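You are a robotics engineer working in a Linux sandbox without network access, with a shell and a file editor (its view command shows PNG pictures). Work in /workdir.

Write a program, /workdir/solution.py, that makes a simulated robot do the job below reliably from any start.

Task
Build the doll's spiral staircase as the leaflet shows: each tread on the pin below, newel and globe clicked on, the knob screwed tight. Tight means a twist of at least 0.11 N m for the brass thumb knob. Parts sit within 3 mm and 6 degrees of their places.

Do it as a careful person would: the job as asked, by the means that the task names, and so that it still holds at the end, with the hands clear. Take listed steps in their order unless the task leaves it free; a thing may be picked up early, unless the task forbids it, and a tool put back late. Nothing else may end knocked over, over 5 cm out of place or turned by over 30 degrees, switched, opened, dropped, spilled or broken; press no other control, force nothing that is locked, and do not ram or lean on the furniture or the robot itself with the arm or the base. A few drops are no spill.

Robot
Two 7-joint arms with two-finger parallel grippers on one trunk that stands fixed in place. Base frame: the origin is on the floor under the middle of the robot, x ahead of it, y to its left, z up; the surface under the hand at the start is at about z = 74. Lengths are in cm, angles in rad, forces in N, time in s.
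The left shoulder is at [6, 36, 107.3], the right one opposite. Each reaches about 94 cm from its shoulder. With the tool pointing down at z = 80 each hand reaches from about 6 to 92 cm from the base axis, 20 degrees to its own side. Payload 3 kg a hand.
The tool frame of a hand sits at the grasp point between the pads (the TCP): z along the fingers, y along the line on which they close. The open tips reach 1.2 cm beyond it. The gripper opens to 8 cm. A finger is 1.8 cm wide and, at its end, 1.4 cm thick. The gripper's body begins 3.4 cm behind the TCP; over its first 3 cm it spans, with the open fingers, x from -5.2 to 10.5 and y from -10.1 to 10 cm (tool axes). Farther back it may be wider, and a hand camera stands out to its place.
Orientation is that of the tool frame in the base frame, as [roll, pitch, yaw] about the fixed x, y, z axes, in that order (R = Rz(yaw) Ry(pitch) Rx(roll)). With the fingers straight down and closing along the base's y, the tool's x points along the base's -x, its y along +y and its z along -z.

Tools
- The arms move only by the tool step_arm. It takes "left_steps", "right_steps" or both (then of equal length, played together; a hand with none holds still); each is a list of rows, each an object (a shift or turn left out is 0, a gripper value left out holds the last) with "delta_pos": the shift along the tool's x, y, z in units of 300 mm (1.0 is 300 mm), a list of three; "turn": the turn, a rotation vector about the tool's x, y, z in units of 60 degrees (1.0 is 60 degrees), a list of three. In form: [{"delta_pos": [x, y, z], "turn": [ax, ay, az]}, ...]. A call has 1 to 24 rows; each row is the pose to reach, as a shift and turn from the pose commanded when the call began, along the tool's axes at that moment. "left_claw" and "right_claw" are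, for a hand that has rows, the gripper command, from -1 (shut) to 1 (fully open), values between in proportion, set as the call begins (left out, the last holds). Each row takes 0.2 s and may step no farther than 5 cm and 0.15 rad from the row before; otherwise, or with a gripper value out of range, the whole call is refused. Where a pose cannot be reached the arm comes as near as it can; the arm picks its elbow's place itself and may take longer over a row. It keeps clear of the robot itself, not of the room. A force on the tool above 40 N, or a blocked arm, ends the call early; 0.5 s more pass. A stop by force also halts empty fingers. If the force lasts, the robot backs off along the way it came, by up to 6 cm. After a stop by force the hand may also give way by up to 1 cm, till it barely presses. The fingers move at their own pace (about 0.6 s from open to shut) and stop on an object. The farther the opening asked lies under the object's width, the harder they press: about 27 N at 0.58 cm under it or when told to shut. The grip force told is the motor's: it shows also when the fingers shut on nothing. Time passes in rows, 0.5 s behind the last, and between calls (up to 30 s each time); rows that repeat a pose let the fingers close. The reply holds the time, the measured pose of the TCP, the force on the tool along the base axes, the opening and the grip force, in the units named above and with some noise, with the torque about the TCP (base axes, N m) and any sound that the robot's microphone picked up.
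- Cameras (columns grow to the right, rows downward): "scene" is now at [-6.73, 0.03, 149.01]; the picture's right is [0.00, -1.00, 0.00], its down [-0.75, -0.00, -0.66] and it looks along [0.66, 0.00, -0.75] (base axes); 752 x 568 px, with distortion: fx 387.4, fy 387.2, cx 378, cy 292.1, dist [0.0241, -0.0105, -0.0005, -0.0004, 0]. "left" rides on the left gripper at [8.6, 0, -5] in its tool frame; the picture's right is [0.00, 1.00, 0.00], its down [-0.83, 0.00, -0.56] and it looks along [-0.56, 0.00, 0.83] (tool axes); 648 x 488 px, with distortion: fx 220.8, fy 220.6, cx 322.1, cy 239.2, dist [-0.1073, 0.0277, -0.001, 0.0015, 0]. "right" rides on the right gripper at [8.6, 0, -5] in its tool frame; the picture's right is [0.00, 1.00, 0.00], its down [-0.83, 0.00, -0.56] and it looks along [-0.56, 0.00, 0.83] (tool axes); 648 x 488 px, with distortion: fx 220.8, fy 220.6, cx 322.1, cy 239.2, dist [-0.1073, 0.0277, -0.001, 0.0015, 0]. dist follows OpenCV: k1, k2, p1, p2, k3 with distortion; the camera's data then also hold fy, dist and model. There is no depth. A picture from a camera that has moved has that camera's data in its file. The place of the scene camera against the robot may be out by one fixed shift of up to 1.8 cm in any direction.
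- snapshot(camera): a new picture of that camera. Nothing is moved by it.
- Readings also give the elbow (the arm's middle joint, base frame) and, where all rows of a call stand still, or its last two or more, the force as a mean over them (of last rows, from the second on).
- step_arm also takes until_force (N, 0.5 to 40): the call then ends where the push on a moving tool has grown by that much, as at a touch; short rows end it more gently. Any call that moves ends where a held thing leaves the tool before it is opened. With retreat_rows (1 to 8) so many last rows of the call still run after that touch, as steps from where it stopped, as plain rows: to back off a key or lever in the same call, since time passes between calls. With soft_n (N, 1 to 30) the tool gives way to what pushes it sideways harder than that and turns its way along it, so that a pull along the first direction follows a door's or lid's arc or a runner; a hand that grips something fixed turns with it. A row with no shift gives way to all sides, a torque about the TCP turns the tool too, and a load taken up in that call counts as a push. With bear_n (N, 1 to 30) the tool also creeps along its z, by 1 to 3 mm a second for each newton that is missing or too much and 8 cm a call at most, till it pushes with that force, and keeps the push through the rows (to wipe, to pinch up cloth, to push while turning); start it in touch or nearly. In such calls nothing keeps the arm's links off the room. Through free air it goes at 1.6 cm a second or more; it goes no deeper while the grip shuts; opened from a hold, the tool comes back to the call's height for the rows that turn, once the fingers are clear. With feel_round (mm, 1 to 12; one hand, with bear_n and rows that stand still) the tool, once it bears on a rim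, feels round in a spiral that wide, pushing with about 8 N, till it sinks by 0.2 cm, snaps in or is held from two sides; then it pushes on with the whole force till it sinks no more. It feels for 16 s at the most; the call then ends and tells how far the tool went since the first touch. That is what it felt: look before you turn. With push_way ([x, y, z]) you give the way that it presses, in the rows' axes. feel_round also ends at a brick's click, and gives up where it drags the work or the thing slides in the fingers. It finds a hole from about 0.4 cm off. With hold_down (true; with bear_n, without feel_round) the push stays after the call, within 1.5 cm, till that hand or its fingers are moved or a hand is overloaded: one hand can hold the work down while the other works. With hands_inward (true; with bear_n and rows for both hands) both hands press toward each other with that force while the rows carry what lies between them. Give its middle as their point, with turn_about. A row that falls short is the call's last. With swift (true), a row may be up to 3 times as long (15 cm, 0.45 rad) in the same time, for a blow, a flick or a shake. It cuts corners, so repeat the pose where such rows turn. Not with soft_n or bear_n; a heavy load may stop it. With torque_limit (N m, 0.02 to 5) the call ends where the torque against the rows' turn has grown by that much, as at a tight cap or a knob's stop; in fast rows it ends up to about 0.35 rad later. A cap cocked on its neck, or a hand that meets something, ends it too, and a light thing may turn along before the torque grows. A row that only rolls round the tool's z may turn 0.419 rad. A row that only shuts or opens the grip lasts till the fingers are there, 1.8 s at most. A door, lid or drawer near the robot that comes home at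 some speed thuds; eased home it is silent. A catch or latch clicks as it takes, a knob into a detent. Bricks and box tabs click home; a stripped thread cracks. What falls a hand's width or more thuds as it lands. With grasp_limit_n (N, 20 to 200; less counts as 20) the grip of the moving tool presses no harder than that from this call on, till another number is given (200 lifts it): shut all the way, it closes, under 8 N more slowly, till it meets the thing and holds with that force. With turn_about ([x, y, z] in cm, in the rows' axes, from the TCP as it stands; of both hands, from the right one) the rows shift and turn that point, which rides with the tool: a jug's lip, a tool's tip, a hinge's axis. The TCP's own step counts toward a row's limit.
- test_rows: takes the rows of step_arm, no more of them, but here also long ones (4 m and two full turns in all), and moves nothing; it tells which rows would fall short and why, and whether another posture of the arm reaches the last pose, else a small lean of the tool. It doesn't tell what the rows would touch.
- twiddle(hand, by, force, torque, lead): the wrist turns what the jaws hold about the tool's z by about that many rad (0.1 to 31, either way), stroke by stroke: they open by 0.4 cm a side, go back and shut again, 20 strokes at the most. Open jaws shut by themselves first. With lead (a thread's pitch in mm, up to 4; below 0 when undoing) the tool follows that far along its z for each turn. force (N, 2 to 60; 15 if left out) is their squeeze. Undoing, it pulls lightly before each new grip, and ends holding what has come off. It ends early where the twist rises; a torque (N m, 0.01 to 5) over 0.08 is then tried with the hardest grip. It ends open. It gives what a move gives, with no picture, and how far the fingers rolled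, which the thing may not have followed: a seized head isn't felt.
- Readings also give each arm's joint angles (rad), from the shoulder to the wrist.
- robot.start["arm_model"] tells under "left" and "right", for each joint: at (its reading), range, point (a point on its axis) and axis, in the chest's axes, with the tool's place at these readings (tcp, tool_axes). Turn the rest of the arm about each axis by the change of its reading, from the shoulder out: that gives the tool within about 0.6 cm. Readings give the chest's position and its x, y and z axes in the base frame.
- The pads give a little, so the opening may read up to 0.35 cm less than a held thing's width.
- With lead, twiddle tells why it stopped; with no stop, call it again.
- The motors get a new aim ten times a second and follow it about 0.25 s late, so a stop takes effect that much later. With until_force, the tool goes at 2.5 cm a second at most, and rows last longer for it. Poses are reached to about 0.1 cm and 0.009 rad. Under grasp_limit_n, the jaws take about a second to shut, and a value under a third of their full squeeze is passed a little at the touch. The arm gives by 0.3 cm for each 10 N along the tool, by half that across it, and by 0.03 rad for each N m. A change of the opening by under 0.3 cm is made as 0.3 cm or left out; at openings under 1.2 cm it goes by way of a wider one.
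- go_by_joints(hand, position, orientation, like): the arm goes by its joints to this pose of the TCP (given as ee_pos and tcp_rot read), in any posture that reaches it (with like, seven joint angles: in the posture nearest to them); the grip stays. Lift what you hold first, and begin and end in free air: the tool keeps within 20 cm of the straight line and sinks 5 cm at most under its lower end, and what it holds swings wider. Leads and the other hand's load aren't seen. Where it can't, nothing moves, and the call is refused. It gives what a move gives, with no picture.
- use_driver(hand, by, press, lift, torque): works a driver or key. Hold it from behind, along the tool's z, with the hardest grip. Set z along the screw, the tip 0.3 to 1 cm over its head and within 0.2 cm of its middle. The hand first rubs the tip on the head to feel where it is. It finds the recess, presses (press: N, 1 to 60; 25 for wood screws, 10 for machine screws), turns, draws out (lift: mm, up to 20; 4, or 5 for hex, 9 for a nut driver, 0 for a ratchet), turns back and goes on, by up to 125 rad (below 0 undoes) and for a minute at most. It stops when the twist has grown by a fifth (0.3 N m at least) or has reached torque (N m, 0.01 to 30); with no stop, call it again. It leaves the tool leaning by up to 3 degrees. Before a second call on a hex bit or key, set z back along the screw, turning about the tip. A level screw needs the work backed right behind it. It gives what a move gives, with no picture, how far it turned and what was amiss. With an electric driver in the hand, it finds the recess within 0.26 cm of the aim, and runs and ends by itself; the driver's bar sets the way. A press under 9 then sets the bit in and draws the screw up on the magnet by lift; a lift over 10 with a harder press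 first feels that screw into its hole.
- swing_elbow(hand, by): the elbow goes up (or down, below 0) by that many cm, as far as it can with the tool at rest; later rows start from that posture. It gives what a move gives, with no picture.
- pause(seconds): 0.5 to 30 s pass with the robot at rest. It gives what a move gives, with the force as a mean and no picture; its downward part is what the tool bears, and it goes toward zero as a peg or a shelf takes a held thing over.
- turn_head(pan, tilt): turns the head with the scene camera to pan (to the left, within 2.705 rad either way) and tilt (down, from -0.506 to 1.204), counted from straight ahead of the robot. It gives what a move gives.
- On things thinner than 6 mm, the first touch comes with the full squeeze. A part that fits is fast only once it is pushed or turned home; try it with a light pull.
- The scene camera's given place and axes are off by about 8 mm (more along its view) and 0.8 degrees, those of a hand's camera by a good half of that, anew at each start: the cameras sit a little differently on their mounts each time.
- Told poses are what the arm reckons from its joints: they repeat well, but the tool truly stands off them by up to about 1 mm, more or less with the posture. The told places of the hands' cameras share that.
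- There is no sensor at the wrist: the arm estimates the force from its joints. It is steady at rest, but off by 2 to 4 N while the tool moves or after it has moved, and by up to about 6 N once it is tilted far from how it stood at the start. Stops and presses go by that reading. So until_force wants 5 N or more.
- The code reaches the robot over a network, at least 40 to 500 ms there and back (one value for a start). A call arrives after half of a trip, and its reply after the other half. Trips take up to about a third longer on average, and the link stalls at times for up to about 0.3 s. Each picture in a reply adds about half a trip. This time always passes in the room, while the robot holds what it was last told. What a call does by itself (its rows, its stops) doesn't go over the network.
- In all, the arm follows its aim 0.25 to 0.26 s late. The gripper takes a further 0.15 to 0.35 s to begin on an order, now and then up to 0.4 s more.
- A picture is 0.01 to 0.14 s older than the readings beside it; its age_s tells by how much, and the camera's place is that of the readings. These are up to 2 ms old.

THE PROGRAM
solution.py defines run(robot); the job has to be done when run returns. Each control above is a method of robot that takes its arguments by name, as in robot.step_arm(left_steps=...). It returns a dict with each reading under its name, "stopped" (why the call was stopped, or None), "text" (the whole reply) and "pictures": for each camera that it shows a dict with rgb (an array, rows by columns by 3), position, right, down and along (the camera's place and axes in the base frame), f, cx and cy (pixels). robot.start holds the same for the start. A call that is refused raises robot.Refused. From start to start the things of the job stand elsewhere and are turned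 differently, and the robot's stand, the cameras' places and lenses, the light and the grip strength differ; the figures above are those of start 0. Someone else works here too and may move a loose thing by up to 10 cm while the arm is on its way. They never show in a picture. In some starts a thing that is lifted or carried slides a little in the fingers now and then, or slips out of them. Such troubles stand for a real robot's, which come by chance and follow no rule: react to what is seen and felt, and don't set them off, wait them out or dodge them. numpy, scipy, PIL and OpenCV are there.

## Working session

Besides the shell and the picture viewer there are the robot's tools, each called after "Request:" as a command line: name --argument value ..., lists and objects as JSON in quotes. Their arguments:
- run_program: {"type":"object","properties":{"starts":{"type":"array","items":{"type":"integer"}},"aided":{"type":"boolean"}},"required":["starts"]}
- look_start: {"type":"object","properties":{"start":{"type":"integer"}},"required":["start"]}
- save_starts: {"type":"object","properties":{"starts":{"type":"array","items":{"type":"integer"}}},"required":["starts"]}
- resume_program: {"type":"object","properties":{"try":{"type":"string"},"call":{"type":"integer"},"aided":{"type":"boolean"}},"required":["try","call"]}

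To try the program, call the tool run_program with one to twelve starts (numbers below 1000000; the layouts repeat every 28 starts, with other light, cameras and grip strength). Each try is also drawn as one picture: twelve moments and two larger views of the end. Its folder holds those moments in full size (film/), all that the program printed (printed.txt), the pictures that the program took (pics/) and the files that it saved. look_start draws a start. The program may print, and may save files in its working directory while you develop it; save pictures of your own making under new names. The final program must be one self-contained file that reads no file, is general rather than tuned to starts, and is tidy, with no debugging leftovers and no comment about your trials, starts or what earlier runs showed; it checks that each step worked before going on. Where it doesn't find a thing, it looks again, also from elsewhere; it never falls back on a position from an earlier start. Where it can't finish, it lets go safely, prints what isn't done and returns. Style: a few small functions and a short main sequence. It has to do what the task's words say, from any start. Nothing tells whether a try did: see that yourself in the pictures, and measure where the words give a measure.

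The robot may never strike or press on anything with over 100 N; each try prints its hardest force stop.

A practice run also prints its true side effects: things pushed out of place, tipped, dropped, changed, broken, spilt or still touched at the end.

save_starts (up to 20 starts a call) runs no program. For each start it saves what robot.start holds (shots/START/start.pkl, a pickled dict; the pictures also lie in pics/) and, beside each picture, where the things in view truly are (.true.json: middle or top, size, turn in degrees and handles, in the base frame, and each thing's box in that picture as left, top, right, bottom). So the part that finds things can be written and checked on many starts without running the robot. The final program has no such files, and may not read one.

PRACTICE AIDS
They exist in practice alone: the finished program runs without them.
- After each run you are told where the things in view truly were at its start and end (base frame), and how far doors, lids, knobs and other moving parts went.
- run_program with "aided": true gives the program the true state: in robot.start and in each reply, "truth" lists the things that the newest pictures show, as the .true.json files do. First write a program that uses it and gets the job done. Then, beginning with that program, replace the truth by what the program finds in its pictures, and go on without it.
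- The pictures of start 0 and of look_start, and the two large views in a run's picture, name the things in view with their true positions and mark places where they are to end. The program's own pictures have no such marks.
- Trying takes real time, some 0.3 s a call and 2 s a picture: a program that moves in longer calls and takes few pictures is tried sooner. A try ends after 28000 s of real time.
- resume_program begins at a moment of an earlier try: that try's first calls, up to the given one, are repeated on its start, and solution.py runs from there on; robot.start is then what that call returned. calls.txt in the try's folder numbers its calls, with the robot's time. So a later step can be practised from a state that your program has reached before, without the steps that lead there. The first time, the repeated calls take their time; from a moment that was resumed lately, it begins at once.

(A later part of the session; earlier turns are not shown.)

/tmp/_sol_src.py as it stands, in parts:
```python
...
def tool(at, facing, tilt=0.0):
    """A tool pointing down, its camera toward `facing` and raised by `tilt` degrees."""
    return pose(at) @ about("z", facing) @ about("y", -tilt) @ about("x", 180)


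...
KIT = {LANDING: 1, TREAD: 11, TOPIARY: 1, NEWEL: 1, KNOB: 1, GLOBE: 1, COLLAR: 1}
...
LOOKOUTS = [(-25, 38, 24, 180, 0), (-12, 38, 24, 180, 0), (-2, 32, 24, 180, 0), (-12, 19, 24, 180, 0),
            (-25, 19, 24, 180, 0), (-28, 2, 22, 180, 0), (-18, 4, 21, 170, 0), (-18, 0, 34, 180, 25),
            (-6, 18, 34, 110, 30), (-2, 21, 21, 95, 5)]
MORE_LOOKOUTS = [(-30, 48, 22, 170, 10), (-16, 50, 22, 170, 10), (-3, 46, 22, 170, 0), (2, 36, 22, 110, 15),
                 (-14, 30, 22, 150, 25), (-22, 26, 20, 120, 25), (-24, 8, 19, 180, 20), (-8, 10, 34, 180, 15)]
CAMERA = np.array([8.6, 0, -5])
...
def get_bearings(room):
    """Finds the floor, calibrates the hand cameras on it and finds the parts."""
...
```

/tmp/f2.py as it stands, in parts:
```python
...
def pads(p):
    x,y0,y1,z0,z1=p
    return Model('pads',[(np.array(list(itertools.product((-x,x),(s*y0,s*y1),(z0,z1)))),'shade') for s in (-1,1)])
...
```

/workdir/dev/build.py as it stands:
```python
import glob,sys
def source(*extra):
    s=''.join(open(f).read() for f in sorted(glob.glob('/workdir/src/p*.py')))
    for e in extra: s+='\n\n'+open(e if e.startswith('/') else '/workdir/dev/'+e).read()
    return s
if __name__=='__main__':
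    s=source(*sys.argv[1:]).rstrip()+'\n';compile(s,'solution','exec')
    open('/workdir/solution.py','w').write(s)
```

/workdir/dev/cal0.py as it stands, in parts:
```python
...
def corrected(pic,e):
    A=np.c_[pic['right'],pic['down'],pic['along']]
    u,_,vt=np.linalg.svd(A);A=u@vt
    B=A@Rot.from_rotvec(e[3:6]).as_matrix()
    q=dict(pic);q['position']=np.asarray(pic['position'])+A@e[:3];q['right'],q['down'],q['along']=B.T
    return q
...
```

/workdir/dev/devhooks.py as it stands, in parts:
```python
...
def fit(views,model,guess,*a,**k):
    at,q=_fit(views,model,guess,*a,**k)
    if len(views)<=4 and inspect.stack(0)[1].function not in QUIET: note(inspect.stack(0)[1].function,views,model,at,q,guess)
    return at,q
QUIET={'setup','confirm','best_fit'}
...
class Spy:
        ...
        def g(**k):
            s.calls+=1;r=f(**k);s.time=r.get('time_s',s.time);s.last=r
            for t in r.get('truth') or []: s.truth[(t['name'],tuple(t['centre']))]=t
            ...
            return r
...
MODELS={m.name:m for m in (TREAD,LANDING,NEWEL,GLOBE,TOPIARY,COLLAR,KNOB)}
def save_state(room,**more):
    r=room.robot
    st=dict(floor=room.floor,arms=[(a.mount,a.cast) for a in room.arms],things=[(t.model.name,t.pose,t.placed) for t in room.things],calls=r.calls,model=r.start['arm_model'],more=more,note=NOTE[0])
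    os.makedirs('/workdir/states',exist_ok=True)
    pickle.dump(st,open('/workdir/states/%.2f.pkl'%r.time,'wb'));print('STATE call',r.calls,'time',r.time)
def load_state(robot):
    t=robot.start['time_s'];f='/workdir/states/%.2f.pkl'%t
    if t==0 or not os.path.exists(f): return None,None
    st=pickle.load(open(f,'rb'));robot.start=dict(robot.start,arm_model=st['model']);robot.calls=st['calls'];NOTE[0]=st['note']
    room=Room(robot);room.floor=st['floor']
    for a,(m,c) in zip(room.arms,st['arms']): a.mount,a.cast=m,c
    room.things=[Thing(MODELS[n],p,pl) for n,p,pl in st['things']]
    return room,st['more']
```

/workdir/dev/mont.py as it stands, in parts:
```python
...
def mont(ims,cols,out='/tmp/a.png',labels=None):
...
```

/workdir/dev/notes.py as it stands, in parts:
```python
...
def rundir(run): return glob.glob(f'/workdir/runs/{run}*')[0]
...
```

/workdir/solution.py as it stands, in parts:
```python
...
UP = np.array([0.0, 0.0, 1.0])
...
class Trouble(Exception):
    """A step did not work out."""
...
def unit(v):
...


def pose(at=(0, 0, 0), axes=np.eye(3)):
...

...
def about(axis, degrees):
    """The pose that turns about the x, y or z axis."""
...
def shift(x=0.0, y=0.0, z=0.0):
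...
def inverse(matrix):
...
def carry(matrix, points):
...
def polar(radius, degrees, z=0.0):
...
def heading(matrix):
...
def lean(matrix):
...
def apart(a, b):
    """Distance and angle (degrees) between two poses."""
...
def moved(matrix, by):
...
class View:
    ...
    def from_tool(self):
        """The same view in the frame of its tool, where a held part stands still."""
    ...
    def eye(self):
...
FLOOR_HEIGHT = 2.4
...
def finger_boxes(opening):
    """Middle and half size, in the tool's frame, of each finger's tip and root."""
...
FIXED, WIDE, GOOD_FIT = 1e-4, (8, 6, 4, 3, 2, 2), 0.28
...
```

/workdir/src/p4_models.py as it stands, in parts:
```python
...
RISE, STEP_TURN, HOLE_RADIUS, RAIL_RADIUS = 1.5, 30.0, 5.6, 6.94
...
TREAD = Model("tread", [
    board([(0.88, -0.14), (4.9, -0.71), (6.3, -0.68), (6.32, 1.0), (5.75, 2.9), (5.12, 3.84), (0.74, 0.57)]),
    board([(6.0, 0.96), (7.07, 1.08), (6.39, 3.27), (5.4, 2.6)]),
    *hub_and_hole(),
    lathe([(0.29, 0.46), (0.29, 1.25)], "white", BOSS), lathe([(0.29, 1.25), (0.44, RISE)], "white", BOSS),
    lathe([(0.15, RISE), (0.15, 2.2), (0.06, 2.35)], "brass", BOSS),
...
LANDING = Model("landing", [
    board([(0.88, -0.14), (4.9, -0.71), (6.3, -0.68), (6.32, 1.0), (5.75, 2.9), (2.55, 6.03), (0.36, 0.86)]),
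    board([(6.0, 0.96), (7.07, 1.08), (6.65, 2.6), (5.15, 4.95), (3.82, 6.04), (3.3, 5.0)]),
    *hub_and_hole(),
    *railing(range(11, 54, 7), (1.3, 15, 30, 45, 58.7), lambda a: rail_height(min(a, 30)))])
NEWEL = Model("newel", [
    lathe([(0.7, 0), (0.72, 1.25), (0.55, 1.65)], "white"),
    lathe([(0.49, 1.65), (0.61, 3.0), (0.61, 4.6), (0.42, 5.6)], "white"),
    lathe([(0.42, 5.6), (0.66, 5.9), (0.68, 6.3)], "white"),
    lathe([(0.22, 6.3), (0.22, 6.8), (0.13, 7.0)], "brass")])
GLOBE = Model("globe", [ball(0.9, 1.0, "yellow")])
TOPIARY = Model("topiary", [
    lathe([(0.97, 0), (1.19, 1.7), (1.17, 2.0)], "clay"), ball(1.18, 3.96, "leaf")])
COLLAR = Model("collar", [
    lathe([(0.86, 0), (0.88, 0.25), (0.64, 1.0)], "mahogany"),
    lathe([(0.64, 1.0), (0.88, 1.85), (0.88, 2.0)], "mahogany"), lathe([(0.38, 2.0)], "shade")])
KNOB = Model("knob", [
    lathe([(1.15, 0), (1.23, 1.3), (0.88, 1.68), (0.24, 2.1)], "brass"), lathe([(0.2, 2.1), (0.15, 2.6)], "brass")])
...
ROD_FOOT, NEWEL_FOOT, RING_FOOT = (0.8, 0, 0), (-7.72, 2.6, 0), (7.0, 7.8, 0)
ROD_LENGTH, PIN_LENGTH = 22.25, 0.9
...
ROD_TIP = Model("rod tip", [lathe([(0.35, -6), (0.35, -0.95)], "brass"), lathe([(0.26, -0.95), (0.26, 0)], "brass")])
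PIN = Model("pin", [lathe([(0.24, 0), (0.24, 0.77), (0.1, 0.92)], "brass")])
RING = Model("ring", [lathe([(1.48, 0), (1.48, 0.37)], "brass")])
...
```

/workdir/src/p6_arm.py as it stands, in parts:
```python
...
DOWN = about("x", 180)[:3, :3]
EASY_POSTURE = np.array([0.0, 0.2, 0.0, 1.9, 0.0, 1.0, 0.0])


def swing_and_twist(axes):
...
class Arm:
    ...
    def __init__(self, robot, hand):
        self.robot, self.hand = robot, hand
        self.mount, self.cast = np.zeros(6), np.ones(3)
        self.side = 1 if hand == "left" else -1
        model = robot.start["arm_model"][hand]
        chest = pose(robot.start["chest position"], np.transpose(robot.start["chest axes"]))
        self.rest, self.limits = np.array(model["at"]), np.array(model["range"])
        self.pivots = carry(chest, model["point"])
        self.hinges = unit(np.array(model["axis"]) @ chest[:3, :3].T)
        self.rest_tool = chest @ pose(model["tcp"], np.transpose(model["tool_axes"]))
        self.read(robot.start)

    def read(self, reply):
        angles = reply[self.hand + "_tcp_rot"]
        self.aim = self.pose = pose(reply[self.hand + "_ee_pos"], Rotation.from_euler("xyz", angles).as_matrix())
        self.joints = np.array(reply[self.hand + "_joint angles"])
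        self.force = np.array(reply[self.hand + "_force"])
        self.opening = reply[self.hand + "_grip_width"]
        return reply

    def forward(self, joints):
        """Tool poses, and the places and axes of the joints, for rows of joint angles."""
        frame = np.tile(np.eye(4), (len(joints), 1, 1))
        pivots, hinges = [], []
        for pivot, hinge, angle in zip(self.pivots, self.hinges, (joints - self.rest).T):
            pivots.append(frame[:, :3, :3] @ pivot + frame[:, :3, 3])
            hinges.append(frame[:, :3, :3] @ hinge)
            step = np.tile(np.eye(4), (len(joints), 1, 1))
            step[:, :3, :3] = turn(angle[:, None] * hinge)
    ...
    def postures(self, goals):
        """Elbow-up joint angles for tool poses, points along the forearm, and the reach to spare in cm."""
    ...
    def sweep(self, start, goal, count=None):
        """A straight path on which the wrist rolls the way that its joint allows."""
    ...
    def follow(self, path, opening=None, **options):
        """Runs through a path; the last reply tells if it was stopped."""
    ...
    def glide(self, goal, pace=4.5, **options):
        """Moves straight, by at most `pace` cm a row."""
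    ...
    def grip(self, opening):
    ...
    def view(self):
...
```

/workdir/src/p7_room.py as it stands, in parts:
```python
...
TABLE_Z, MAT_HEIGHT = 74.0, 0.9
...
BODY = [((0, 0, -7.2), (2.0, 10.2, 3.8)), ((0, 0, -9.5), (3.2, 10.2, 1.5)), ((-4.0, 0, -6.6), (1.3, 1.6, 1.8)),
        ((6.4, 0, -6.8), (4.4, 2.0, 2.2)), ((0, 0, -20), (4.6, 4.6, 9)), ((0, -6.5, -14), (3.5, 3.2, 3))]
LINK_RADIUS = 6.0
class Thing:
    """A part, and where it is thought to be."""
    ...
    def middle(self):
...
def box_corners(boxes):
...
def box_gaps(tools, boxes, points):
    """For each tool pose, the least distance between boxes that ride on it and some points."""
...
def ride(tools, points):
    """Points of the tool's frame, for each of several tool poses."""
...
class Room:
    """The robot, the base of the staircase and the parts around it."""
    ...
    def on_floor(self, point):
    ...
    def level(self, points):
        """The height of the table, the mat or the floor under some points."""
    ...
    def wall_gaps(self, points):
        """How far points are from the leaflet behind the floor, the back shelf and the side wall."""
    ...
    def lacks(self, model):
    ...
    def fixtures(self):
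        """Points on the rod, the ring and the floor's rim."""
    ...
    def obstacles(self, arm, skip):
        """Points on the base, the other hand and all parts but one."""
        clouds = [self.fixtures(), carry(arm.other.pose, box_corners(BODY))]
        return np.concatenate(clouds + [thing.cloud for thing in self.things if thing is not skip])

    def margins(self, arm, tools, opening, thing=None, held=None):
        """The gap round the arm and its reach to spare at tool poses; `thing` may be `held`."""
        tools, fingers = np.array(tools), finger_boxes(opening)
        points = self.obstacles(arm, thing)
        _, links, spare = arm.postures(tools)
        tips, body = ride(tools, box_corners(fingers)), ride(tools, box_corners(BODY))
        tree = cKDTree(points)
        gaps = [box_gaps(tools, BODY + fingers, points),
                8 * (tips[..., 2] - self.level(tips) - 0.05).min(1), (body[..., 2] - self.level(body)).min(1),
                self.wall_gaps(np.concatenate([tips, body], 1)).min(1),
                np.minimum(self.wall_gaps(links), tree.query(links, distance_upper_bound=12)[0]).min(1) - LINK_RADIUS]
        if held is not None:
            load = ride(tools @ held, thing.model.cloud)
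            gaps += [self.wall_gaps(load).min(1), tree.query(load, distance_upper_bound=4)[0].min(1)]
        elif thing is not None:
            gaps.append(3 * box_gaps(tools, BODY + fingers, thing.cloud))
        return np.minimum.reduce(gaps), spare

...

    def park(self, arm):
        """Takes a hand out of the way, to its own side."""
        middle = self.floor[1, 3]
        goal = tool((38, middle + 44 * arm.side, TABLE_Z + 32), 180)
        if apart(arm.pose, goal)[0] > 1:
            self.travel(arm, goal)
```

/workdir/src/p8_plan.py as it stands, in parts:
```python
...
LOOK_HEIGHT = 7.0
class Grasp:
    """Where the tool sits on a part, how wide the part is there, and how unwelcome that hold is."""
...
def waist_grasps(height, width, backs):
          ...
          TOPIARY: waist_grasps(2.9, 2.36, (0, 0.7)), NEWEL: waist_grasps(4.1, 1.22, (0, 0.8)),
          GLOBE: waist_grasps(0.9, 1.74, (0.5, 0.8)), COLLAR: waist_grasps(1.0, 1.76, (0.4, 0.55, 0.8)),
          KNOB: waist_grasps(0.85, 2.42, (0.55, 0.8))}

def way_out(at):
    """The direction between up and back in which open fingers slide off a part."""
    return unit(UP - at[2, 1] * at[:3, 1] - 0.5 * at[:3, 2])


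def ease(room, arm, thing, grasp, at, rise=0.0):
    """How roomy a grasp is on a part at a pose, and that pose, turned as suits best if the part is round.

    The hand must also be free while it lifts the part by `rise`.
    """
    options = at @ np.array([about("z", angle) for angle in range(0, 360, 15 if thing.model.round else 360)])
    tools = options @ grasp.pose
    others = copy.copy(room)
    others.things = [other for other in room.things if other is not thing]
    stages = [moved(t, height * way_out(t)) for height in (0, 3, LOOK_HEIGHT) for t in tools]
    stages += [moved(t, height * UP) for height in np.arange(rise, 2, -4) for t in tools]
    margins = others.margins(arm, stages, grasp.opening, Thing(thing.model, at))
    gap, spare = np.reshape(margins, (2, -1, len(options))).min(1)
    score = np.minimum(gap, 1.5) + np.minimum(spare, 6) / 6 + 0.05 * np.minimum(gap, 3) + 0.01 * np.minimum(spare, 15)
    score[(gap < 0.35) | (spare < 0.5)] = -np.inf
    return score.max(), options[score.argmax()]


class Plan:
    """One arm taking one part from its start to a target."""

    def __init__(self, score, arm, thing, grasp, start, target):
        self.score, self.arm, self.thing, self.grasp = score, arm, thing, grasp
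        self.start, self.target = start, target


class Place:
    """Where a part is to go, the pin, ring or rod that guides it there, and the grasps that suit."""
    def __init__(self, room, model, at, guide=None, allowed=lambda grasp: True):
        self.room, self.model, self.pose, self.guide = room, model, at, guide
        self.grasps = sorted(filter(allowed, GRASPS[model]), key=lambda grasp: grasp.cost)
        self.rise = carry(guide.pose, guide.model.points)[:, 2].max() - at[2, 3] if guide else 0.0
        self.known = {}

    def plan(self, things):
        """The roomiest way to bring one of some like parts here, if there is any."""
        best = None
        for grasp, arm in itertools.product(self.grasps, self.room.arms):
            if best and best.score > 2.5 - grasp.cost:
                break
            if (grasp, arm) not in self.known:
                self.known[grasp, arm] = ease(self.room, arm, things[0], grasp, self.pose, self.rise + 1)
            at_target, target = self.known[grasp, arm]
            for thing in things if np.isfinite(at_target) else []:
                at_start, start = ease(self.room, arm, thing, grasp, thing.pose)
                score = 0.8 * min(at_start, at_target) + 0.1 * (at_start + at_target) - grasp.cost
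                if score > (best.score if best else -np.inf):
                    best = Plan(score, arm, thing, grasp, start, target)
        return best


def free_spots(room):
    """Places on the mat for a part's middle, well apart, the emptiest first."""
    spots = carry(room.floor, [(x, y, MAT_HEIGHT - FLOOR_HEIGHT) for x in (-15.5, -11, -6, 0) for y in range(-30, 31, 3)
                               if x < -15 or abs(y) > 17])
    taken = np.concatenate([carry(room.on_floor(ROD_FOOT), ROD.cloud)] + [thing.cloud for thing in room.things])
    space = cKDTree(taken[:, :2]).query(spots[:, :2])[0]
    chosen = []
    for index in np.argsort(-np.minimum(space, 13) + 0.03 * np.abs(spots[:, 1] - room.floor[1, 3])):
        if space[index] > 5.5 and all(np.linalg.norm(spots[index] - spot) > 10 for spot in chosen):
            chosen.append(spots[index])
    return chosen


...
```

```bash
cd /workdir; cat > src/p9_hands.py <<'E'
# ---------------------------------------------------------------- handling a part

# What to try where a part catches: shifts at the tip of its guide, turns at the pin of the tread below.
SHIFTS = [np.eye(4)] * 2 + [pose(at) for radius in (0.09, 0.17) for at in polar(radius, np.arange(22, 360, 90))]
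TURNS = [about("z", angle) for angle in (0, 0, 1.5, -1.5, 3, -3)]
# Ways in which a part may have turned between the pads.
SLIPS = [about(axis, sign * angle) for axis, angle in [("x", 0), ("z", 6), ("x", 6), ("y", 6), ("y", 14), ("y", 24),
                                                      ("y", 36), ("y", 50)] for sign in (1, -1)][1:]
TIGHT = 0.16


def refit(views, thing):
    """Updates the pose of a part at rest, which the last view must still show; gives the change."""
    tilt = 0.2 if lean(thing.pose) > 1 else FIXED if thing.model.round else 0.04
    at, _ = fit(views, thing.model, thing.pose, ((0.4, 0.4, 0.1), (tilt, tilt, max(tilt, 0.15 * (not thing.model.round)))))
    if fit(views[-1:], thing.model, at, (0.05, 0.01), (2,))[1] < GOOD_FIT:
        raise Trouble(f"the {thing.model.name} is not where it should be")
    change, thing.pose = at @ inverse(thing.pose), at
    return change


def measure_hold(arm, views=None):
    """Updates the pose of the held part in the tool's frame from pictures."""
    views, found = [view.from_tool() for view in views or [arm.view()]], []
    model = arm.load.model
    for slip in SLIPS[:1] if model is GLOBE else SLIPS:
        found.append(fit(views, model, slip @ arm.held, ((0.3, 0.02, 0.3), FIXED) if model is GLOBE else (0.5, 0.15), WIDE))
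        if found[-1][1] > GOOD_FIT + 0.1:
            break
    held, quality = max(found, key=lambda entry: entry[1])
    if quality < GOOD_FIT - 0.04:
        raise Trouble(f"the {model.name} does not show in the fingers")
    arm.held = held


def take(room, plan):
    """Picks a part up, after a look at it from above and another from close by."""
    arm, thing, grasp, start, views = plan.arm, plan.thing, plan.grasp, plan.start, []
    room.park(arm.other)
    arm.grip(grasp.opening)
    for height in (LOOK_HEIGHT, 3.0):
        room.travel(arm, backed(start @ grasp.pose, height))
        views.append(arm.view())
        start = refit(views, thing) @ start
    if arm.glide(start @ grasp.pose, 0.6, until_force=9)["stopped"]:
        raise Trouble(f"the fingers met something on the way to the {thing.model.name}")
    held = inverse(arm.pose) @ start
    arm.grip(0)
    if not max(grasp.width - 0.6, EMPTY) < arm.opening < grasp.width + 0.4:
        raise Trouble(f"the fingers missed the {thing.model.name}")
    arm.load, arm.held, arm.wide = thing, held, grasp.opening
    lift(room, arm)


def lift(room, arm):
    """Raises the held part off whatever it stands or is threaded on."""
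    arm.glide(moved(arm.pose, max(3.0, room.threaded(arm.pose @ arm.held) + 1.5) * UP), 0.8, until_force=15)


def let_go(arm):
    """Opens the fingers, draws them back and finds where the part has come to rest."""
    thing, start, views = arm.load, arm.pose, []
    thing.pose, arm.load = start @ arm.held, None
    arm.grip(arm.wide)
    for height in (3.0, LOOK_HEIGHT):
        arm.glide(backed(start, height), 1.0)
        views.append(arm.view())
    return views


def look_at_guide(room, arm, place, target):
    """Measures the hold and the guide in the same pictures, from either side; gives the target corrected."""
    views = []
    for side in (-1, 1):
        offsets = ([polar(3, side * angle, place.rise + 0.8) for angle in (90, 45, 135)] if place.model.round else
                   [polar(3.7, 22 + side * angle, place.rise - 1.5) for angle in (54, 90, 120)])
        stands = [arm.to_hold(target @ pose(offset)) for offset in offsets]
        gaps, spare = room.margins(arm, stands, arm.opening)
        for stand in list(itertools.compress(stands, (gaps > 0.5) & (spare > 0.5)))[:1]:
            room.travel(arm, stand)
            views.append(arm.view())
    if not views:
        room.travel(arm, arm.to_hold(target, place.rise + 3))
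        views.append(arm.view())
    measure_hold(arm, views)
    guide = place.guide
    at, quality = fit(views, guide.model, guide.pose, ((0.3, 0.3, 0.05) if len(views) > 1 else 0.05, FIXED))
    return moved(target, (at - guide.pose)[:3, 3] * [1, 1, 0] * (quality > GOOD_FIT))


def lower(arm, target, top, bottom, nudges):
    """Lowers the held part from one height over its target to another; where it catches, tries beside that."""
    for nudge in nudges:
        if not arm.glide(arm.to_hold(target @ nudge, top), 0.6, until_force=8)["stopped"]:
            arm.glide(arm.to_hold(target @ nudge, bottom - 0.15), 0.25, until_force=6)
        measure_hold(arm)
        if (arm.pose @ arm.held)[2, 3] < target[2, 3] + bottom + 0.5:
            return
        arm.glide(moved(arm.pose, 1.2 * UP), 0.6)
        measure_hold(arm)
    raise Trouble(f"the {arm.load.model.name} does not go down into its place")


def click(arm):
    """Pushes the held part straight down until it snaps on."""
    for force in (15, 26, 30):
        if "snap" not in arm.heard:
            arm.follow([arm.pose] * 8, bear_n=force, push_way=(-arm.pose[2, :3]).tolist())
    if "snap" not in arm.heard:
        raise Trouble(f"the {arm.load.model.name} does not click on")


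def put(room, plan):
    """Brings the held part down its guide into its place and leaves it there."""
    arm, thing, place = plan.arm, plan.thing, plan.place
    target = look_at_guide(room, arm, place, plan.target)
    way = [arm.to_hold(target, height) for height in np.linspace(0, place.rise + 0.5, 8)]
    if np.min(room.margins(arm, way, arm.wide, with_load=False)) < 0.1:
        raise Trouble(f"the {thing.model.name} sits too far askew in the fingers")
    room.travel(arm, arm.to_hold(target, place.rise + 1.2))
    arm.heard = ""
    lower(arm, target, place.rise + 0.5, place.rise - 1.7 if place.rise > 2.5 else 0, SHIFTS)
    if place.rise > 2.5:
        lower(arm, target, 1.3, 0, TURNS)
    if place.model in (NEWEL, GLOBE):
        click(arm)
    views = let_go(arm)
    thing.pose, thing.placed = target, place.model in (NEWEL, GLOBE)
    if not thing.placed:
        refit(views, thing)
        thing.placed = place.holds(thing)


def set_down(room, arm, targets):
    """Stands the held part at the first of some targets on the mat that the hand can get to."""
    for target in targets:
        route = np.min(room.margins(arm, [arm.to_hold(target)], arm.wide, with_load=False)) > 0.2 and \
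            room.route(arm, arm.to_hold(target, 2.0))
        if route:
            arm.run(route)
            measure_hold(arm)
            arm.glide(arm.to_hold(target, -0.3), 0.25, until_force=6)
            thing, views = arm.load, let_go(arm)
            thing.pose = target
            refit(views, thing)
            return
    raise Trouble(f"no room to set the {arm.load.model.name} down")


def screw_tight(room, knob):
    """Turns the knob down its thread until the twist has risen to the tight mark."""
    grasp = Grasp("waist", shift(z=0.85), 0, 0.7, 2.42, 0)
    knob.pose = pose(room.on_floor(ROD_FOOT)[:3, 3] * [1, 1, 0] + knob.pose[2, 3] * UP)
    arm, (_, at) = max(((arm, ease(room, arm, knob, grasp, knob.pose)) for arm in room.arms), key=lambda entry: entry[1][0])
    room.park(arm.other)
    arm.grip(grasp.opening)
    room.travel(arm, moved(at @ grasp.pose, 3 * UP))
    at = refit([arm.view()], knob) @ at
    arm.glide(at @ grasp.pose, 0.6, until_force=9)
    for _ in range(3):
        reply = arm.read(room.robot.twiddle(hand=arm.hand, by=25, torque=TIGHT, lead=1.0))
        print(reply["text"])
    arm.glide(moved(arm.pose, 5 * UP), 1.0)


# ---------------------------------------------------------------- the job

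def places(room):
    """The leaflet's steps, in its order."""
    ring, pin, rod = (room.on_floor(foot) for foot in (RING_FOOT, NEWEL_FOOT, ROD_FOOT))
    tip = Thing(ROD_TIP, rod @ shift(z=ROD_LENGTH))
    yield Place(room, TOPIARY, ring, Thing(RING, ring), lambda grasp: abs(grasp.tilt) <= 75)
    yield Place(room, NEWEL, pin, Thing(PIN, pin), lambda grasp: abs(grasp.tilt) <= 30)
    yield Place(room, GLOBE, pin @ shift(z=6.3), Thing(NEWEL, pin), lambda grasp: abs(grasp.tilt) <= 30)
    for step, model in enumerate([TREAD] * 11 + [LANDING]):
        seat = rod @ shift(z=RISE * step) @ about("z", 180 + STEP_TURN * step)
        yield Place(room, model, seat, tip, lambda grasp: grasp.kind == "rail")
    yield Place(room, COLLAR, rod @ shift(z=12 * RISE), tip)
    yield Place(room, KNOB, rod @ shift(z=12 * RISE + 2), tip, lambda grasp: abs(grasp.tilt) <= 45)


def choose(room, place):
    """The best way to bring a loose part to a place: directly, or else by a stopover on the mat."""
    things = [thing for thing in room.things if thing.model is place.model and not thing.placed]
    things = [thing for thing in things if room.threaded(thing.pose)] or things
    if not things:
        raise Trouble(f"no loose {place.model.name} is in sight")
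    direct = place.plan(things)
    if direct and direct.score > 0.9:
        return direct
    stopover = plan_stopover(room, things, place)
    if stopover and not (direct and direct.score > stopover.score - 0.3):
        return stopover
    if not direct:
        raise Trouble(f"the fingers cannot get at the {place.model.name}")
    return direct


def free_hand(room, arm):
    """Gets a hand empty and clear, setting down on the mat what it still holds."""
    arm.follow([arm.pose])
    if arm.load:
        lift(room, arm)
        set_down(room, arm, standing_places(room, arm.load.model, 12))
    elif np.min(room.margins(arm, [arm.pose], arm.opening)[0]) < 2:
        arm.grip(max(arm.opening, min(arm.opening + 1.7, 4.2)))
        arm.glide(backed(arm.pose, 5), 1.0)


def fill(room, place):
    """Does one step of the leaflet, starting afresh from a look round whenever something goes wrong."""
    for _ in range(8):
        try:
            plan = choose(room, place)
            take(room, plan)
            if plan.place is place:
                put(room, plan)
            else:
                set_down(room, plan.arm, [plan.target, *standing_places(room, place.model, 12)])
            if plan.thing.placed:
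                return plan.thing
        except Trouble as trouble:
            print(f"{trouble}; looking again")
            for arm in room.arms:
                free_hand(room, arm)
            take_stock(room)
    raise Trouble(f"the {place.model.name} could not be put in its place")
E
python - <<'E'
p='/workdir/src/p6_arm.py';s=open(p).read()
s=s.replace("""EASY_POSTURE = np.array([0.0, 0.2, 0.0, 1.9, 0.0, 1.0, 0.0])
""","""EASY_POSTURE = np.array([0.0, 0.2, 0.0, 1.9, 0.0, 1.0, 0.0])
EMPTY = 0.15
""")
s=s.replace("""        self.side = 1 if hand == "left" else -1
""","""        self.side = 1 if hand == "left" else -1
        # The part in the fingers, its pose in the tool's frame, and the opening that frees it.
        self.load, self.held, self.wide = None, None, 8.0
        self.heard = ""
""")
s=s.replace("""        self.force = np.array(reply[self.hand + "_force"])
        self.opening = reply[self.hand + "_grip_width"]
        return reply
""","""        self.force = np.array(reply[self.hand + "_force"])
        self.opening = reply[self.hand + "_grip_width"]
        self.heard += reply["text"].partition("heard:")[2]
        if self.load and self.opening < EMPTY:
            name, self.load = self.load.model.name, None
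            raise Trouble(f"the {name} has slipped out of the fingers")
        return reply

    def to_hold(self, target, height=0.0):
        \"\"\"The tool's pose that puts the held part at, or some height over, a target.\"\"\"
        return moved(target, height * UP) @ inverse(self.held)
""")
open(p,'w').write(s)

p='/workdir/src/p7_room.py';s=open(p).read()
a=s.index("    def margins(");b=s.index("    def park(")
s=s[:a]+'''    def threaded(self, at):
        """How far down the rod a part at some pose is; 0 if it is not on it."""
        x, y, z = (inverse(self.on_floor(ROD_FOOT)) @ at)[:3, 3]
        return max(ROD_LENGTH - z, 0) * (np.hypot(x, y) < 0.7)

    def margins(self, arm, tools, opening, grasped=None, with_load=True):
        """The gap round an arm and its reach to spare at tool poses; the fingers may be near a part to be grasped."""
        tools, fingers = np.array(tools), finger_boxes(opening)
        points = self.obstacles(arm, arm.load)
        _, links, spare = arm.postures(tools)
        tips, body = ride(tools, box_corners(fingers)), ride(tools, box_corners(BODY))
        tree = cKDTree(points)
        gaps = [box_gaps(tools, BODY + fingers, points),
                8 * (tips[..., 2] - self.level(tips) - 0.05).min(1), (body[..., 2] - self.level(body)).min(1),
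                self.wall_gaps(np.concatenate([tips, body], 1)).min(1),
                np.minimum(self.wall_gaps(links), tree.query(links, distance_upper_bound=12)[0]).min(1) - LINK_RADIUS]
        if arm.load and with_load:
            load = ride(tools @ arm.held, arm.load.model.cloud)
            gaps += [self.wall_gaps(load).min(1), tree.query(load, distance_upper_bound=4)[0].min(1)]
        if grasped:
            gaps.append(3 * box_gaps(tools, BODY + fingers, grasped.cloud))
        return np.minimum.reduce(gaps), spare

    def detours(self, arm, goal, lowest):
        """Ways up, across and down to a goal, the low and direct ones first."""
        start, home = arm.pose, arm.pivots[0] + [40, 0, 0]
        for height in np.arange(max(min(start[2, 3], goal[2, 3]), lowest), TABLE_Z + 46, 4):
            for pull in (0, 0.2, 0.6):
                tops = [moved(end, pull * (home - end[:3, 3]) * [1, 1, 0] + max(height - end[2, 3], 0) * UP)
                        for end in (start, goal)]
                yield [start, *tops, goal]

    def route(self, arm, goal):
        """A path to a goal that is clear of everything, if there is one."""
        hanging = 1 + goal[2, 3] - carry(goal @ arm.held, arm.load.model.cloud)[:, 2].min() if arm.load else 3.0
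        end_gaps = self.margins(arm, [arm.pose, goal], arm.opening)[0]
        needed = [min(2.0, 0.7 * gap, gap - 0.1) for gap in (end_gaps[0], 9, end_gaps[1])]
        direct = [[arm.pose, arm.pose, goal, goal]] if apart(arm.pose, goal)[0] < 25 else []
        for corners in itertools.chain(direct, self.detours(arm, goal, TABLE_Z + 10 + hanging)):
            legs = [(a, b, gap) for a, b, gap in zip(corners, corners[1:], needed) if max(apart(a, b)) > 0.01]
            if all(self.is_clear(arm, *leg) for leg in legs):
                return [step for a, b, _ in legs for step in arm.sweep(a, b)] + [goal]
        return None

    def travel(self, arm, goal):
        path = self.route(arm, goal)
        if not path:
            raise Trouble(f"no clear way for the {arm.hand} arm")
        arm.run(path)

    def is_clear(self, arm, start, end, gap):
        distance, angle = apart(start, end)
        gaps, spare = self.margins(arm, arm.sweep(start, end, int(distance / 2.5 + angle / 12) + 2), arm.opening)
        return gaps.min() >= gap and spare.min() > 0

'''+s[b:]
open(p,'w').write(s)

p='/workdir/src/p8_plan.py';s=open(p).read()
s=s.replace('''def way_out(at):
    """The direction between up and back in which open fingers slide off a part."""
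    return unit(UP - at[2, 1] * at[:3, 1] - 0.5 * at[:3, 2])
''','''def backed(at, distance):
    """A tool's pose drawn between up and back, the way that open fingers slide off a part."""
    return moved(at, distance * unit(UP - at[2, 1] * at[:3, 1] - 0.5 * at[:3, 2]))
''')
s=s.replace("moved(t, height * way_out(t)) for","backed(t, height) for")
s=s.replace('''    def __init__(self, score, arm, thing, grasp, start, target):
        self.score, self.arm, self.thing, self.grasp = score, arm, thing, grasp
        self.start, self.target = start, target
''','''    def __init__(self, score, arm, thing, grasp, start, place, target):
        self.score, self.arm, self.thing, self.grasp = score, arm, thing, grasp
        self.start, self.place, self.target = start, place, target
''')
s=s.replace("Plan(score, arm, thing, grasp, start, target)","Plan(score, arm, thing, grasp, start, self, target)")
s=s.replace("ease(self.room, arm, thing, grasp, thing.pose)","ease(self.room, arm, thing, grasp, thing.pose, self.room.threaded(thing.pose))")
s=s.replace('''        self.known = {}

''','''        self.known = {}

    def holds(self, thing):
        """Whether a part sits in this place."""
        distance, angle = apart(thing.pose, self.pose)
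        return distance < 0.45 and (lean(thing.pose) if self.model.round else angle) < 5

''')
a=s.index("def free_spots(")
s=s[:a]+'''def standing_places(room, model, count):
    """Upright poses for a part at some well-spaced spots on the mat, the emptiest first."""
    spots = carry(room.floor, [(x, y, MAT_HEIGHT - FLOOR_HEIGHT) for x in (-15.5, -11, -6, 0) for y in range(-30, 31, 3)
                               if x < -15 or abs(y) > 17])
    loads = [arm.load for arm in room.arms]
    taken = np.concatenate([room.fixtures()] + [thing.cloud for thing in room.things if thing not in loads])
    space = cKDTree(taken[:, :2]).query(spots[:, :2])[0]
    chosen = []
    for index in np.argsort(-np.minimum(space, 13) + 0.03 * np.abs(spots[:, 1] - room.floor[1, 3])):
        if space[index] > (3.5 if model.round else 5.5) and all(np.linalg.norm(spots[index] - spot) > 10 for spot in chosen):
            chosen.append(spots[index])
    return [pose(spot) @ about("z", angle) @ shift(*-model.middle[:2])
            for spot in chosen[:count] for angle in range(0, 360, 45)]


def plan_stopover(room, things, place):
    """A way to stand one of some like parts on the mat so that it can go on from there to its place."""
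    model, best = place.model, None
    onward = [place.plan([Thing(model, at)]) for at in standing_places(room, model, 4)[::8 if model.round else 1]]
    for plan in sorted(filter(None, onward), key=lambda plan: -plan.score)[:8]:
        first = Place(room, model, plan.thing.pose).plan(things)
        if first:
            first.score = min(first.score + 0.5, plan.score)
            best = first if best is None or first.score > best.score else best
        if best and best.score >= plan.score:
            break
    return best


'''
s=s.replace("GLOBE: waist_grasps(0.9,","GLOBE: waist_grasps(0.95,")
open(p,'w').write(s)
E
grep -n "GLOBE = " src/p4_models.py; sed -i 's/ball(0.9, 1.0, "yellow")/ball(0.9, 0.95, "yellow")/' src/p4_models.py
cat > dev/main.py <<'E'
QUIET|={'spot_pads'}
_choose=choose
def choose(room,place):
    t=time.time();p=_choose(room,place)
    print(f'PLAN c{room.robot.calls} {place.model.name} z{place.pose[2,3]-room.floor[2,3]:.1f} {"" if p.place is place else "STOPOVER "}{p.arm.hand} {p.grasp.kind} {p.grasp.tilt} score {p.score:.2f} from {p.thing.pose[:3,3].round(1)} lean {lean(p.thing.pose):.0f} ({time.time()-t:.0f}s)')
    return p
_stock=take_stock
def take_stock(room,*a,**k):
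    _stock(room,*a,**k)
    print('STOCK c%d'%room.robot.calls,'lacks',[m.name for m in KIT if room.lacks(m)],' '.join(f'{t.model.name[:3]}{t.middle.round(1).tolist()}'+(f'L{lean(t.pose):.0f}' if lean(t.pose)>3 else '') for t in room.things if not t.placed))
def run(robot):
    robot=Spy(robot);room,more=load_state(robot)
    if not room:
        room=Room(robot);get_bearings(room);save_state(room);print('floor',room.floor[:3,3],heading(room.floor))
    done=sum(t.placed for t in room.things);thing=([t for t in room.things if t.model is KNOB]+[None])[0]
    for place in list(places(room))[done:STOP_AFTER]:
        thing=fill(room,place);save_state(room)
    if STOP_AFTER>17: screw_tight(room,thing)
    for arm in room.arms: room.park(arm)
STOP_AFTER=99
E
python - <<'E'
p='/workdir/dev/devhooks.py';s=open(p).read()
s=s.replace("""    pickle.dump(st,open('/workdir/states/%.2f.pkl'%r.time,'wb'));print""","""    pickle.dump(st,open('/workdir/states/%s.pkl'%state_key(r.readings),'wb'));pickle.dump(st,open('state%03d.pkl'%r.calls,'wb'));print""")
s=s.replace("t=robot.start['time_s'];f='/workdir/states/%.2f.pkl'%t","t=robot.start['time_s'];f='/workdir/states/%s.pkl'%state_key(robot.start)")
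s=s.replace("def save_state(","def state_key(r): return '%.1f_%.0f'%(r['time_s'],r['left_ee_pos'][1])\ndef save_state(")
s=s.replace("def save_state(room,**more):\n    r=room.robot\n","def save_state(room,**more):\n    r=room.robot;r.readings=r.pause(seconds=0.5)\n")
open(p,'w').write(s)
E
echo 'STOP_AFTER=0' > /tmp/stop.py; python dev/build.py devhooks.py main.py /tmp/stop.py; python -c "import runpy;runpy.run_path('solution.py')"
```

```text
87:GLOBE = Model("globe", [ball(0.9, 1.0, "yellow")])
```

```bash
cd /workdir; python dev/build.py devhooks.py main.py
```

```text
(no output)
```

Request:
run_program --starts '[0]'

```text
start 0: the program crashed; ended at 337 s after 186 calls; force stops 0; side effects: none; picture: runs/015_start0/film.png
truly, at the start (base frame, cm): stair tread middle [48.5, 18.1, 78.7], turned -17.0 degrees; stair tread middle [62.2, -34.1, 78.7], turned -79.0 degrees; stair tread middle [49.1, 31.5, 78.7], turned -83.0 degrees; stair tread middle [48.8, -27.2, 78.7], turned 23.0 degrees; stair tread middle [59.2, 20.9, 78.7], turned -105.0 degrees; stair tread middle [58.3, -14.0, 78.7], turned -63.0 degrees; stair tread middle [58.6, 40.5, 78.7], turned 178.0 degrees; stair tread middle [44.2, -38.3, 78.5], turned 64.0 degrees; stair tread middle [68.8, 18.2, 78.7], turned 16.0 degrees; stair tread middle [69.3, -14.6, 78.7], turned 71.0 degrees; stair tread middle [70.9, 32.4, 78.7], turned 60.0 degrees; wide landing middle [71.6, -33.2, 78.7], turned -109.0 degrees; wooden collar middle [53.3, 4.2, 75.9], turned -150.0 degrees; tiny bay topiary middle [59.3, -24.0, 77.4], turned -22.0 degrees; brass thumb knob middle [59.1, 33.1, 76.2], turned 56.0 degrees; newel post middle [48.8, 1.4, 78.4], turned -90.0 degrees
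truly, at the end (base frame, cm): stair tread middle [48.5, 18.1, 78.7], turned -17.0 degrees; stair tread middle [62.2, -34.1, 78.7], turned -79.0 degrees; stair tread middle [49.1, 31.5, 78.7], turned -83.0 degrees; stair tread middle [48.8, -27.2, 78.7], turned 23.0 degrees; stair tread middle [59.2, 20.9, 78.7], turned -105.0 degrees; stair tread middle [58.3, -14.0, 78.7], turned -63.0 degrees; stair tread middle [58.6, 40.5, 78.7], turned 178.0 degrees; stair tread middle [44.2, -38.3, 78.5], turned 64.0 degrees; stair tread middle [68.8, 18.2, 78.7], turned 16.0 degrees; stair tread middle [69.3, -14.6, 78.7], turned 71.0 degrees; stair tread middle [70.9, 32.4, 78.7], turned 60.0 degrees; wide landing middle [71.6, -33.2, 78.7], turned -109.0 degrees; wooden collar middle [53.3, 4.2, 75.9], turned -150.0 degrees; tiny bay topiary middle [50.0, 10.9, 77.4], turned 149.0 degrees; brass thumb knob middle [59.1, 33.1, 76.2], turned 56.0 degrees; newel post middle [48.8, 1.4, 78.4], turned -90.0 degrees
1] d [-0.236  0.308  0.031] [-2.6  4.  -3.3] q 0.35 
[285] c163 measure_hold topiary at [1.84 0.23 2.51] [  12.4 -150.8    0.6] d [0.067 0.21  0.161] [-1.6 -7.4  1.5] q 0.26 
[286] c163 measure_hold topiary at [-1.59 -0.08  2.35] [ -6.3 145.2   0.1] d [ 0.088 -0.101 -0.063] [1.3 1.4 0.8] q 0.12 
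[287] c163 measure_hold topiary at [2.86 0.36 1.68] [  12.3 -131.3   -0.5] d [ 0.576  0.331 -0.162] [-2.9 -2.1  2.6] q 0.22 
[288] c163 measure_hold topiary at [-2.24  0.16  1.91] [  3.9 132.2   0.6] d [-0.021  0.141 -0.019] [-0.9  2.3 -0.7] q 0.08 
   STOP 164 step_arm stopped in row 14 (right hand): the force on the tool changed by as much as was asked; the
[289] c169 refit topiary at [ 49.95 -19.1   75.03] [ -0.   0. 135.] d [-0.07  -0.061  0.051] [-0.  0.  0.] q 0.42 
[290] c169 refit topiary at [ 49.95 -19.1   75.05] [  0.    0.1 135. ] d [ 0.006 -0.006  0.015] [ 0.   0.1 -0. ] q 0.44 
PLAN c169 topiary z0.0 STOPOVER right waist 0 score 2.06 from [ 49.9 -19.1  75. ] lean 0 (3s)
[291] c172 refit topiary at [ 49.96 -19.15  75.06] [ -0.   0. 135.] d [ 0.01  -0.053  0.034] [ 0.  0. -0.] q 0.45 
[292] c172 refit topiary at [ 49.96 -19.15  75.07] [  0.   0. 135.] d [-0.002  0.002  0.006] [ 0.  0. -0.] q 0.46 
[293] c174 refit topiary at [ 49.92 -19.1   75.13] [ -0.   0. 135.] d [-0.037  0.048  0.062] [-0.  0. -0.] q 0.45 
[294] c174 refit topiary at [ 49.91 -19.1   75.13] [ -0.1   0.  135. ] d [-0.008  0.004  0.004] [-0.1  0.   0. ] q 0.45 
[295] c180 measure_hold topiary at [-0.14 -0.    3.04] [  10.6 -178.7    0.5] d [-0.117  0.036  0.107] [-0.1  1.2  0.6] q 0.37 
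   STOP 181 step_arm stopped in row 16 (right hand): the force on the tool changed by as much as was asked; the
[296] c186 refit topiary at [50.08 10.92 75.03] [  -0.    0. -150.] d [ 0.034 -0.043  0.05 ] [-0.  0.  0.] q 0.46 
[297] c186 refit topiary at [50.08 10.93 75.04] [  -0.1    0.  -150. ] d [0.    0.005 0.009] [-0.1  0.   0. ] q 0.47 
   TROUBLE c186 the topiary could not be put in its place
Traceback (most recent call last):
  File "solution.py", line 1432, in run
    thing=fill(room,place);save_state(room)
  File "solution.py", line 1356, in fill
    raise Trouble(f"the {place.model.name} could not be put in its place")
<run_path>.Trouble: the topiary could not be put in its place
```

```bash
cd /workdir; grep -v "^\[" runs/015_start0/printed.txt | cut -c1-600 | head -30; grep "^\[" runs/015_start0/printed.txt | awk '{print $3}' | sort | uniq -c
```

```text
STOCK c50 lacks [] new[48.9, 1.4, 78.6] col[53.4, 4.2, 76.0] tre[59.3, 20.9, 78.8] tre[49.2, 31.5, 78.8] tre[68.9, 18.1, 78.8] tre[48.8, -27.2, 78.8] tre[58.4, -14.0, 78.8] tre[69.4, -14.6, 78.8] tre[71.0, 32.4, 78.7] kno[59.2, 33.1, 76.3] top[59.3, -24.0, 77.6] tre[62.2, -34.0, 78.8] tre[48.6, 18.1, 78.7] lan[71.7, -33.2, 78.8] tre[58.7, 40.4, 78.7] glo[44.2, 27.8, 75.9]L65 tre[44.2, -38.3, 78.6]L10
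STATE call 51 time 93.2
floor [65.539  1.949 76.48 ] -0.05703838131596072
PLAN c51 topiary z0.0 STOPOVER right waist 0 score 2.01 from [ 59.3 -24.   75. ] lean 0 (5s)
   STOP 63 step_arm stopped in row 14 (right hand): the force on the tool changed by as much as was asked; the
PLAN c68 topiary z0.0 STOPOVER right waist 0 score 2.06 from [ 49.9 -19.1  75.1] lean 0 (3s)
   STOP 79 step_arm stopped in row 15 (right hand): the force on the tool changed by as much as was asked; the
PLAN c84 topiary z0.0 STOPOVER right waist 0 score 2.06 from [50.3 10.9 75. ] lean 0 (2s)
   STOP 96 step_arm stopped in row 15 (right hand): the force on the tool changed by as much as was asked; the
PLAN c101 topiary z0.0 STOPOVER right waist 0 score 2.06 from [ 50.1 -19.   75. ] lean 0 (3s)
   STOP 113 step_arm stopped in row 16 (right hand): the force on the tool changed by as much as was asked; the
PLAN c118 topiary z0.0 STOPOVER right waist 0 score 2.06 from [50.2 10.9 75. ] lean 0 (2s)
   STOP 130 step_arm stopped in row 15 (right hand): the force on the tool changed by as much as was asked; the
PLAN c135 topiary z0.0 STOPOVER right waist 0 score 2.06 from [ 50.1 -19.1  75.1] lean 0 (3s)
   STOP 147 step_arm stopped in row 16 (right hand): the force on the tool changed by as much as was asked; the
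PLAN c152 topiary z0.0 STOPOVER right waist 0 score 2.06 from [50.3 11.  75. ] lean 0 (2s)
   STOP 164 step_arm stopped in row 14 (right hand): the force on the tool changed by as much as was asked; the
PLAN c169 topiary z0.0 STOPOVER right waist 0 score 2.06 from [ 49.9 -19.1  75. ] lean 0 (3s)
   STOP 181 step_arm stopped in row 16 (right hand): the force on the tool changed by as much as was asked; the
   TROUBLE c186 the topiary could not be put in its place
Traceback (most recent call last):
  File "solution.py", line 1432, in run
    thing=fill(room,place);save_state(room)
  File "solution.py", line 1356, in fill
    raise Trouble(f"the {place.model.name} could not be put in its place")
<run_path>.Trouble: the topiary could not be put in its place
    226 <genexpr>
     23 measure_hold
     48 refit
```

```bash
cd /workdir; cat > dev/st.py <<'E'
import sys;sys.path.insert(0,'/workdir/dev')
from notes import *
NAMES={m.name:m for m in KIT}
class R: pass
def state(run,call=None):
    fs=sorted(glob.glob(rundir(run)+'/state*.pkl'));f=fs[-1] if call is None else rundir(run)+'/state%03d.pkl'%call if call>=0 else fs[0]
    st=pickle.load(open(f,'rb'));r=R();r.start=dict(pickle.load(open('/workdir/shots/0/start.pkl','rb')),arm_model=st['model']);room=Room(r);room.floor=st['floor']
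    for a,(m,c) in zip(room.arms,st['arms']): a.mount,a.cast=m,c;a.pose=tool((38,room.floor[1,3]+44*a.side,106),180)
    room.things=[Thing(NAMES[n],p,pl) for n,p,pl in st['things']]
    return room
def show(p): return f'{p.score:.1f}{p.arm.hand[0]}{p.grasp.tilt}'+('h' if p.grasp.kind=='hub' else '') if p else 'NONE'
E
cat > /tmp/e1.py <<'E'
import sys;sys.path.insert(0,'/workdir/dev')
from st import *
room=state('015');place=next(places(room));th=[t for t in room.things if t.model is TOPIARY]
print([a.mount for a in room.arms])
print(show(place.plan(th)),th[0].pose)
for at in standing_places(room,TOPIARY,4)[::8]: print(at[:3,3],show(place.plan([Thing(TOPIARY,at)])))
print({(g.tilt,a.hand):round(v[0],2) for (g,a),v in place.known.items()})
E
python /tmp/e1.py; ls runs/015_start0/pics | head -40
```

```text
[array([ 0.234, -0.263,  0.059,  0.004, -0.006, -0.006]), array([-0.213,  0.126, -0.842,  0.004, -0.009,  0.009])]
0.6l15 [[  1.     -0.003  -0.     59.326]
 [  0.003   1.     -0.    -24.01 ]
 [  0.      0.      1.     75.047]
 [  0.      0.      0.      1.   ]]
[50.03  -7.036 74.98 ] 2.1l0
[ 50.018 -19.036  74.98 ] 2.1l0
[65.563 25.949 74.98 ] 2.1l0
[ 65.515 -22.051  74.98 ] 0.7l15
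{(0, 'left'): np.float64(2.17), (0, 'right'): np.float64(-inf), (-15, 'left'): np.float64(-inf), (-15, 'right'): np.float64(-inf), (15, 'left'): np.float64(1.87), (15, 'right'): np.float64(-inf), (-30, 'left'): np.float64(2.21), (-30, 'right'): np.float64(-inf), (30, 'left'): np.float64(-inf), (30, 'right'): np.float64(-inf), (-45, 'left'): np.float64(1.51), (-45, 'right'): np.float64(-inf), (45, 'left'): np.float64(1.51), (45, 'right'): np.float64(-inf), (-60, 'left'): np.float64(-inf), (-60, 'right'): np.float64(-inf), (60, 'left'): np.float64(-inf), (60, 'right'): np.float64(-inf), (-75, 'left'): np.float64(-inf), (-75, 'right'): np.float64(-inf), (75, 'left'): np.float64(-inf), (75, 'right'): np.float64(-inf)}
000_left.json
000_left.png
000_right.json
000_right.png
000_scene.json
000_scene.png
007_scene.json
007_scene.png
011_left.json
011_left.png
014_left.json
014_left.png
016_left.json
016_left.png
018_left.json
018_left.png
021_left.json
021_left.png
023_left.json
023_left.png
025_left.json
025_left.png
028_left.json
028_left.png
031_left.json
031_left.png
033_left.json
033_left.png
038_right.json
038_right.png
041_right.json
041_right.png
043_right.json
043_right.png
045_right.json
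045_right.png
048_right.json
048_right.png
050_right.json
050_right.png
```

```bash
cd /workdir; python - <<'E'
p='/workdir/src/p7_room.py';s=open(p).read()
s=s.replace('''        """Points on the base, the other hand and all parts but one."""
        clouds = [self.fixtures(), carry(arm.other.pose, box_corners(BODY))]''','''        """Points on the base, the parked other hand and all parts but one."""
        clouds = [self.fixtures(), carry(self.parking(arm.other), box_corners(BODY))]''')
a=s.index("    def park(")
s=s[:a]+'''    def parking(self, arm):
        return tool((38, self.floor[1, 3] + 44 * arm.side, TABLE_Z + 32), 180)

    def park(self, arm):
        """Takes a hand out of the way, to its own side."""
        if apart(arm.pose, self.parking(arm))[0] > 1:
            self.travel(arm, self.parking(arm))


'''
open(p,'w').write(s)
E
cat > /tmp/e1.py <<'E'
import sys;sys.path.insert(0,'/workdir/dev')
from st import *
print(pickle.load(open('/workdir/dev/cal_s0.pkl','rb')))
room=state('015');room.things=[]
for fx,fy in ((65.4,2),(55.4,-13),(75.4,-13),(75.4,2),(55.4,7)):
  room.floor=shift(fx,fy,76.4)
  for arm in room.arms:
    G=[room.floor @ tool((x, arm.side * y, z), arm.side * facing, tilt) @ shift(*-CAMERA) for x,y,z,facing,tilt in LOOKOUTS+MORE_LOOKOUTS]
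    g,s=room.margins(arm,G,8);print(fx,fy,arm.hand,' '.join('%.0f/%.0f'%a if min(a)<2.5 else 'ok' for a in zip(g,s)))
E
python /tmp/e1.py; python - <<'E'
import sys;sys.path.insert(0,'/workdir/dev')
from mont import *
import glob,cv2
fs=sorted(glob.glob('/workdir/runs/015_start0/pics/0[1-5]*.png'))[:16]
mont([cv2.resize(cv2.imread(f)[::-1,::-1,::-1],None,fx=.6,fy=.6) for f in fs],4,labels=[f[-13:] for f in fs])
E
```

```text
(array([[ 1.   , -0.   ,  0.   , 65.573],
       [ 0.   ,  1.   ,  0.   ,  1.93 ],
       [ 0.   ,  0.   ,  1.   , 76.383],
       [ 0.   ,  0.   ,  0.   ,  1.   ]]), {'left': array([ 0.111, -0.365,  0.095,  0.002, -0.003, -0.007]), 'right': array([-0.27 ,  0.19 , -0.659,  0.006, -0.008,  0.008])})
65.4 2 left ok ok ok ok ok ok ok ok ok ok ok ok ok ok ok ok ok ok
65.4 2 right ok ok ok ok ok ok ok ok ok ok ok ok ok ok ok ok ok ok
55.4 -13 left 3/1 ok ok ok ok ok ok ok ok ok 3/-1 ok ok ok ok ok ok ok
55.4 -13 right 3/2 ok ok ok 3/1 3/2 ok ok ok ok ok ok ok ok ok 3/2 ok ok
75.4 -13 left ok ok 3/2 ok ok ok ok 3/-15 3/-16 3/2 ok ok ok 3/1 ok ok ok 3/-20
75.4 -13 right ok ok ok ok ok ok ok ok ok ok ok ok ok ok ok ok ok ok
75.4 2 left ok ok ok ok ok ok ok ok ok ok ok ok ok ok ok ok ok 3/1
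75.4 2 right ok ok ok ok ok ok ok 3/2 3/2 ok ok ok ok ok ok ok ok 3/-3
55.4 7 left 3/1 ok ok ok 3/1 ok ok ok ok ok 3/1 ok ok ok ok ok ok ok
55.4 7 right 3/1 ok ok ok ok ok ok ok ok ok 3/-1 ok ok ok ok ok ok ok
```

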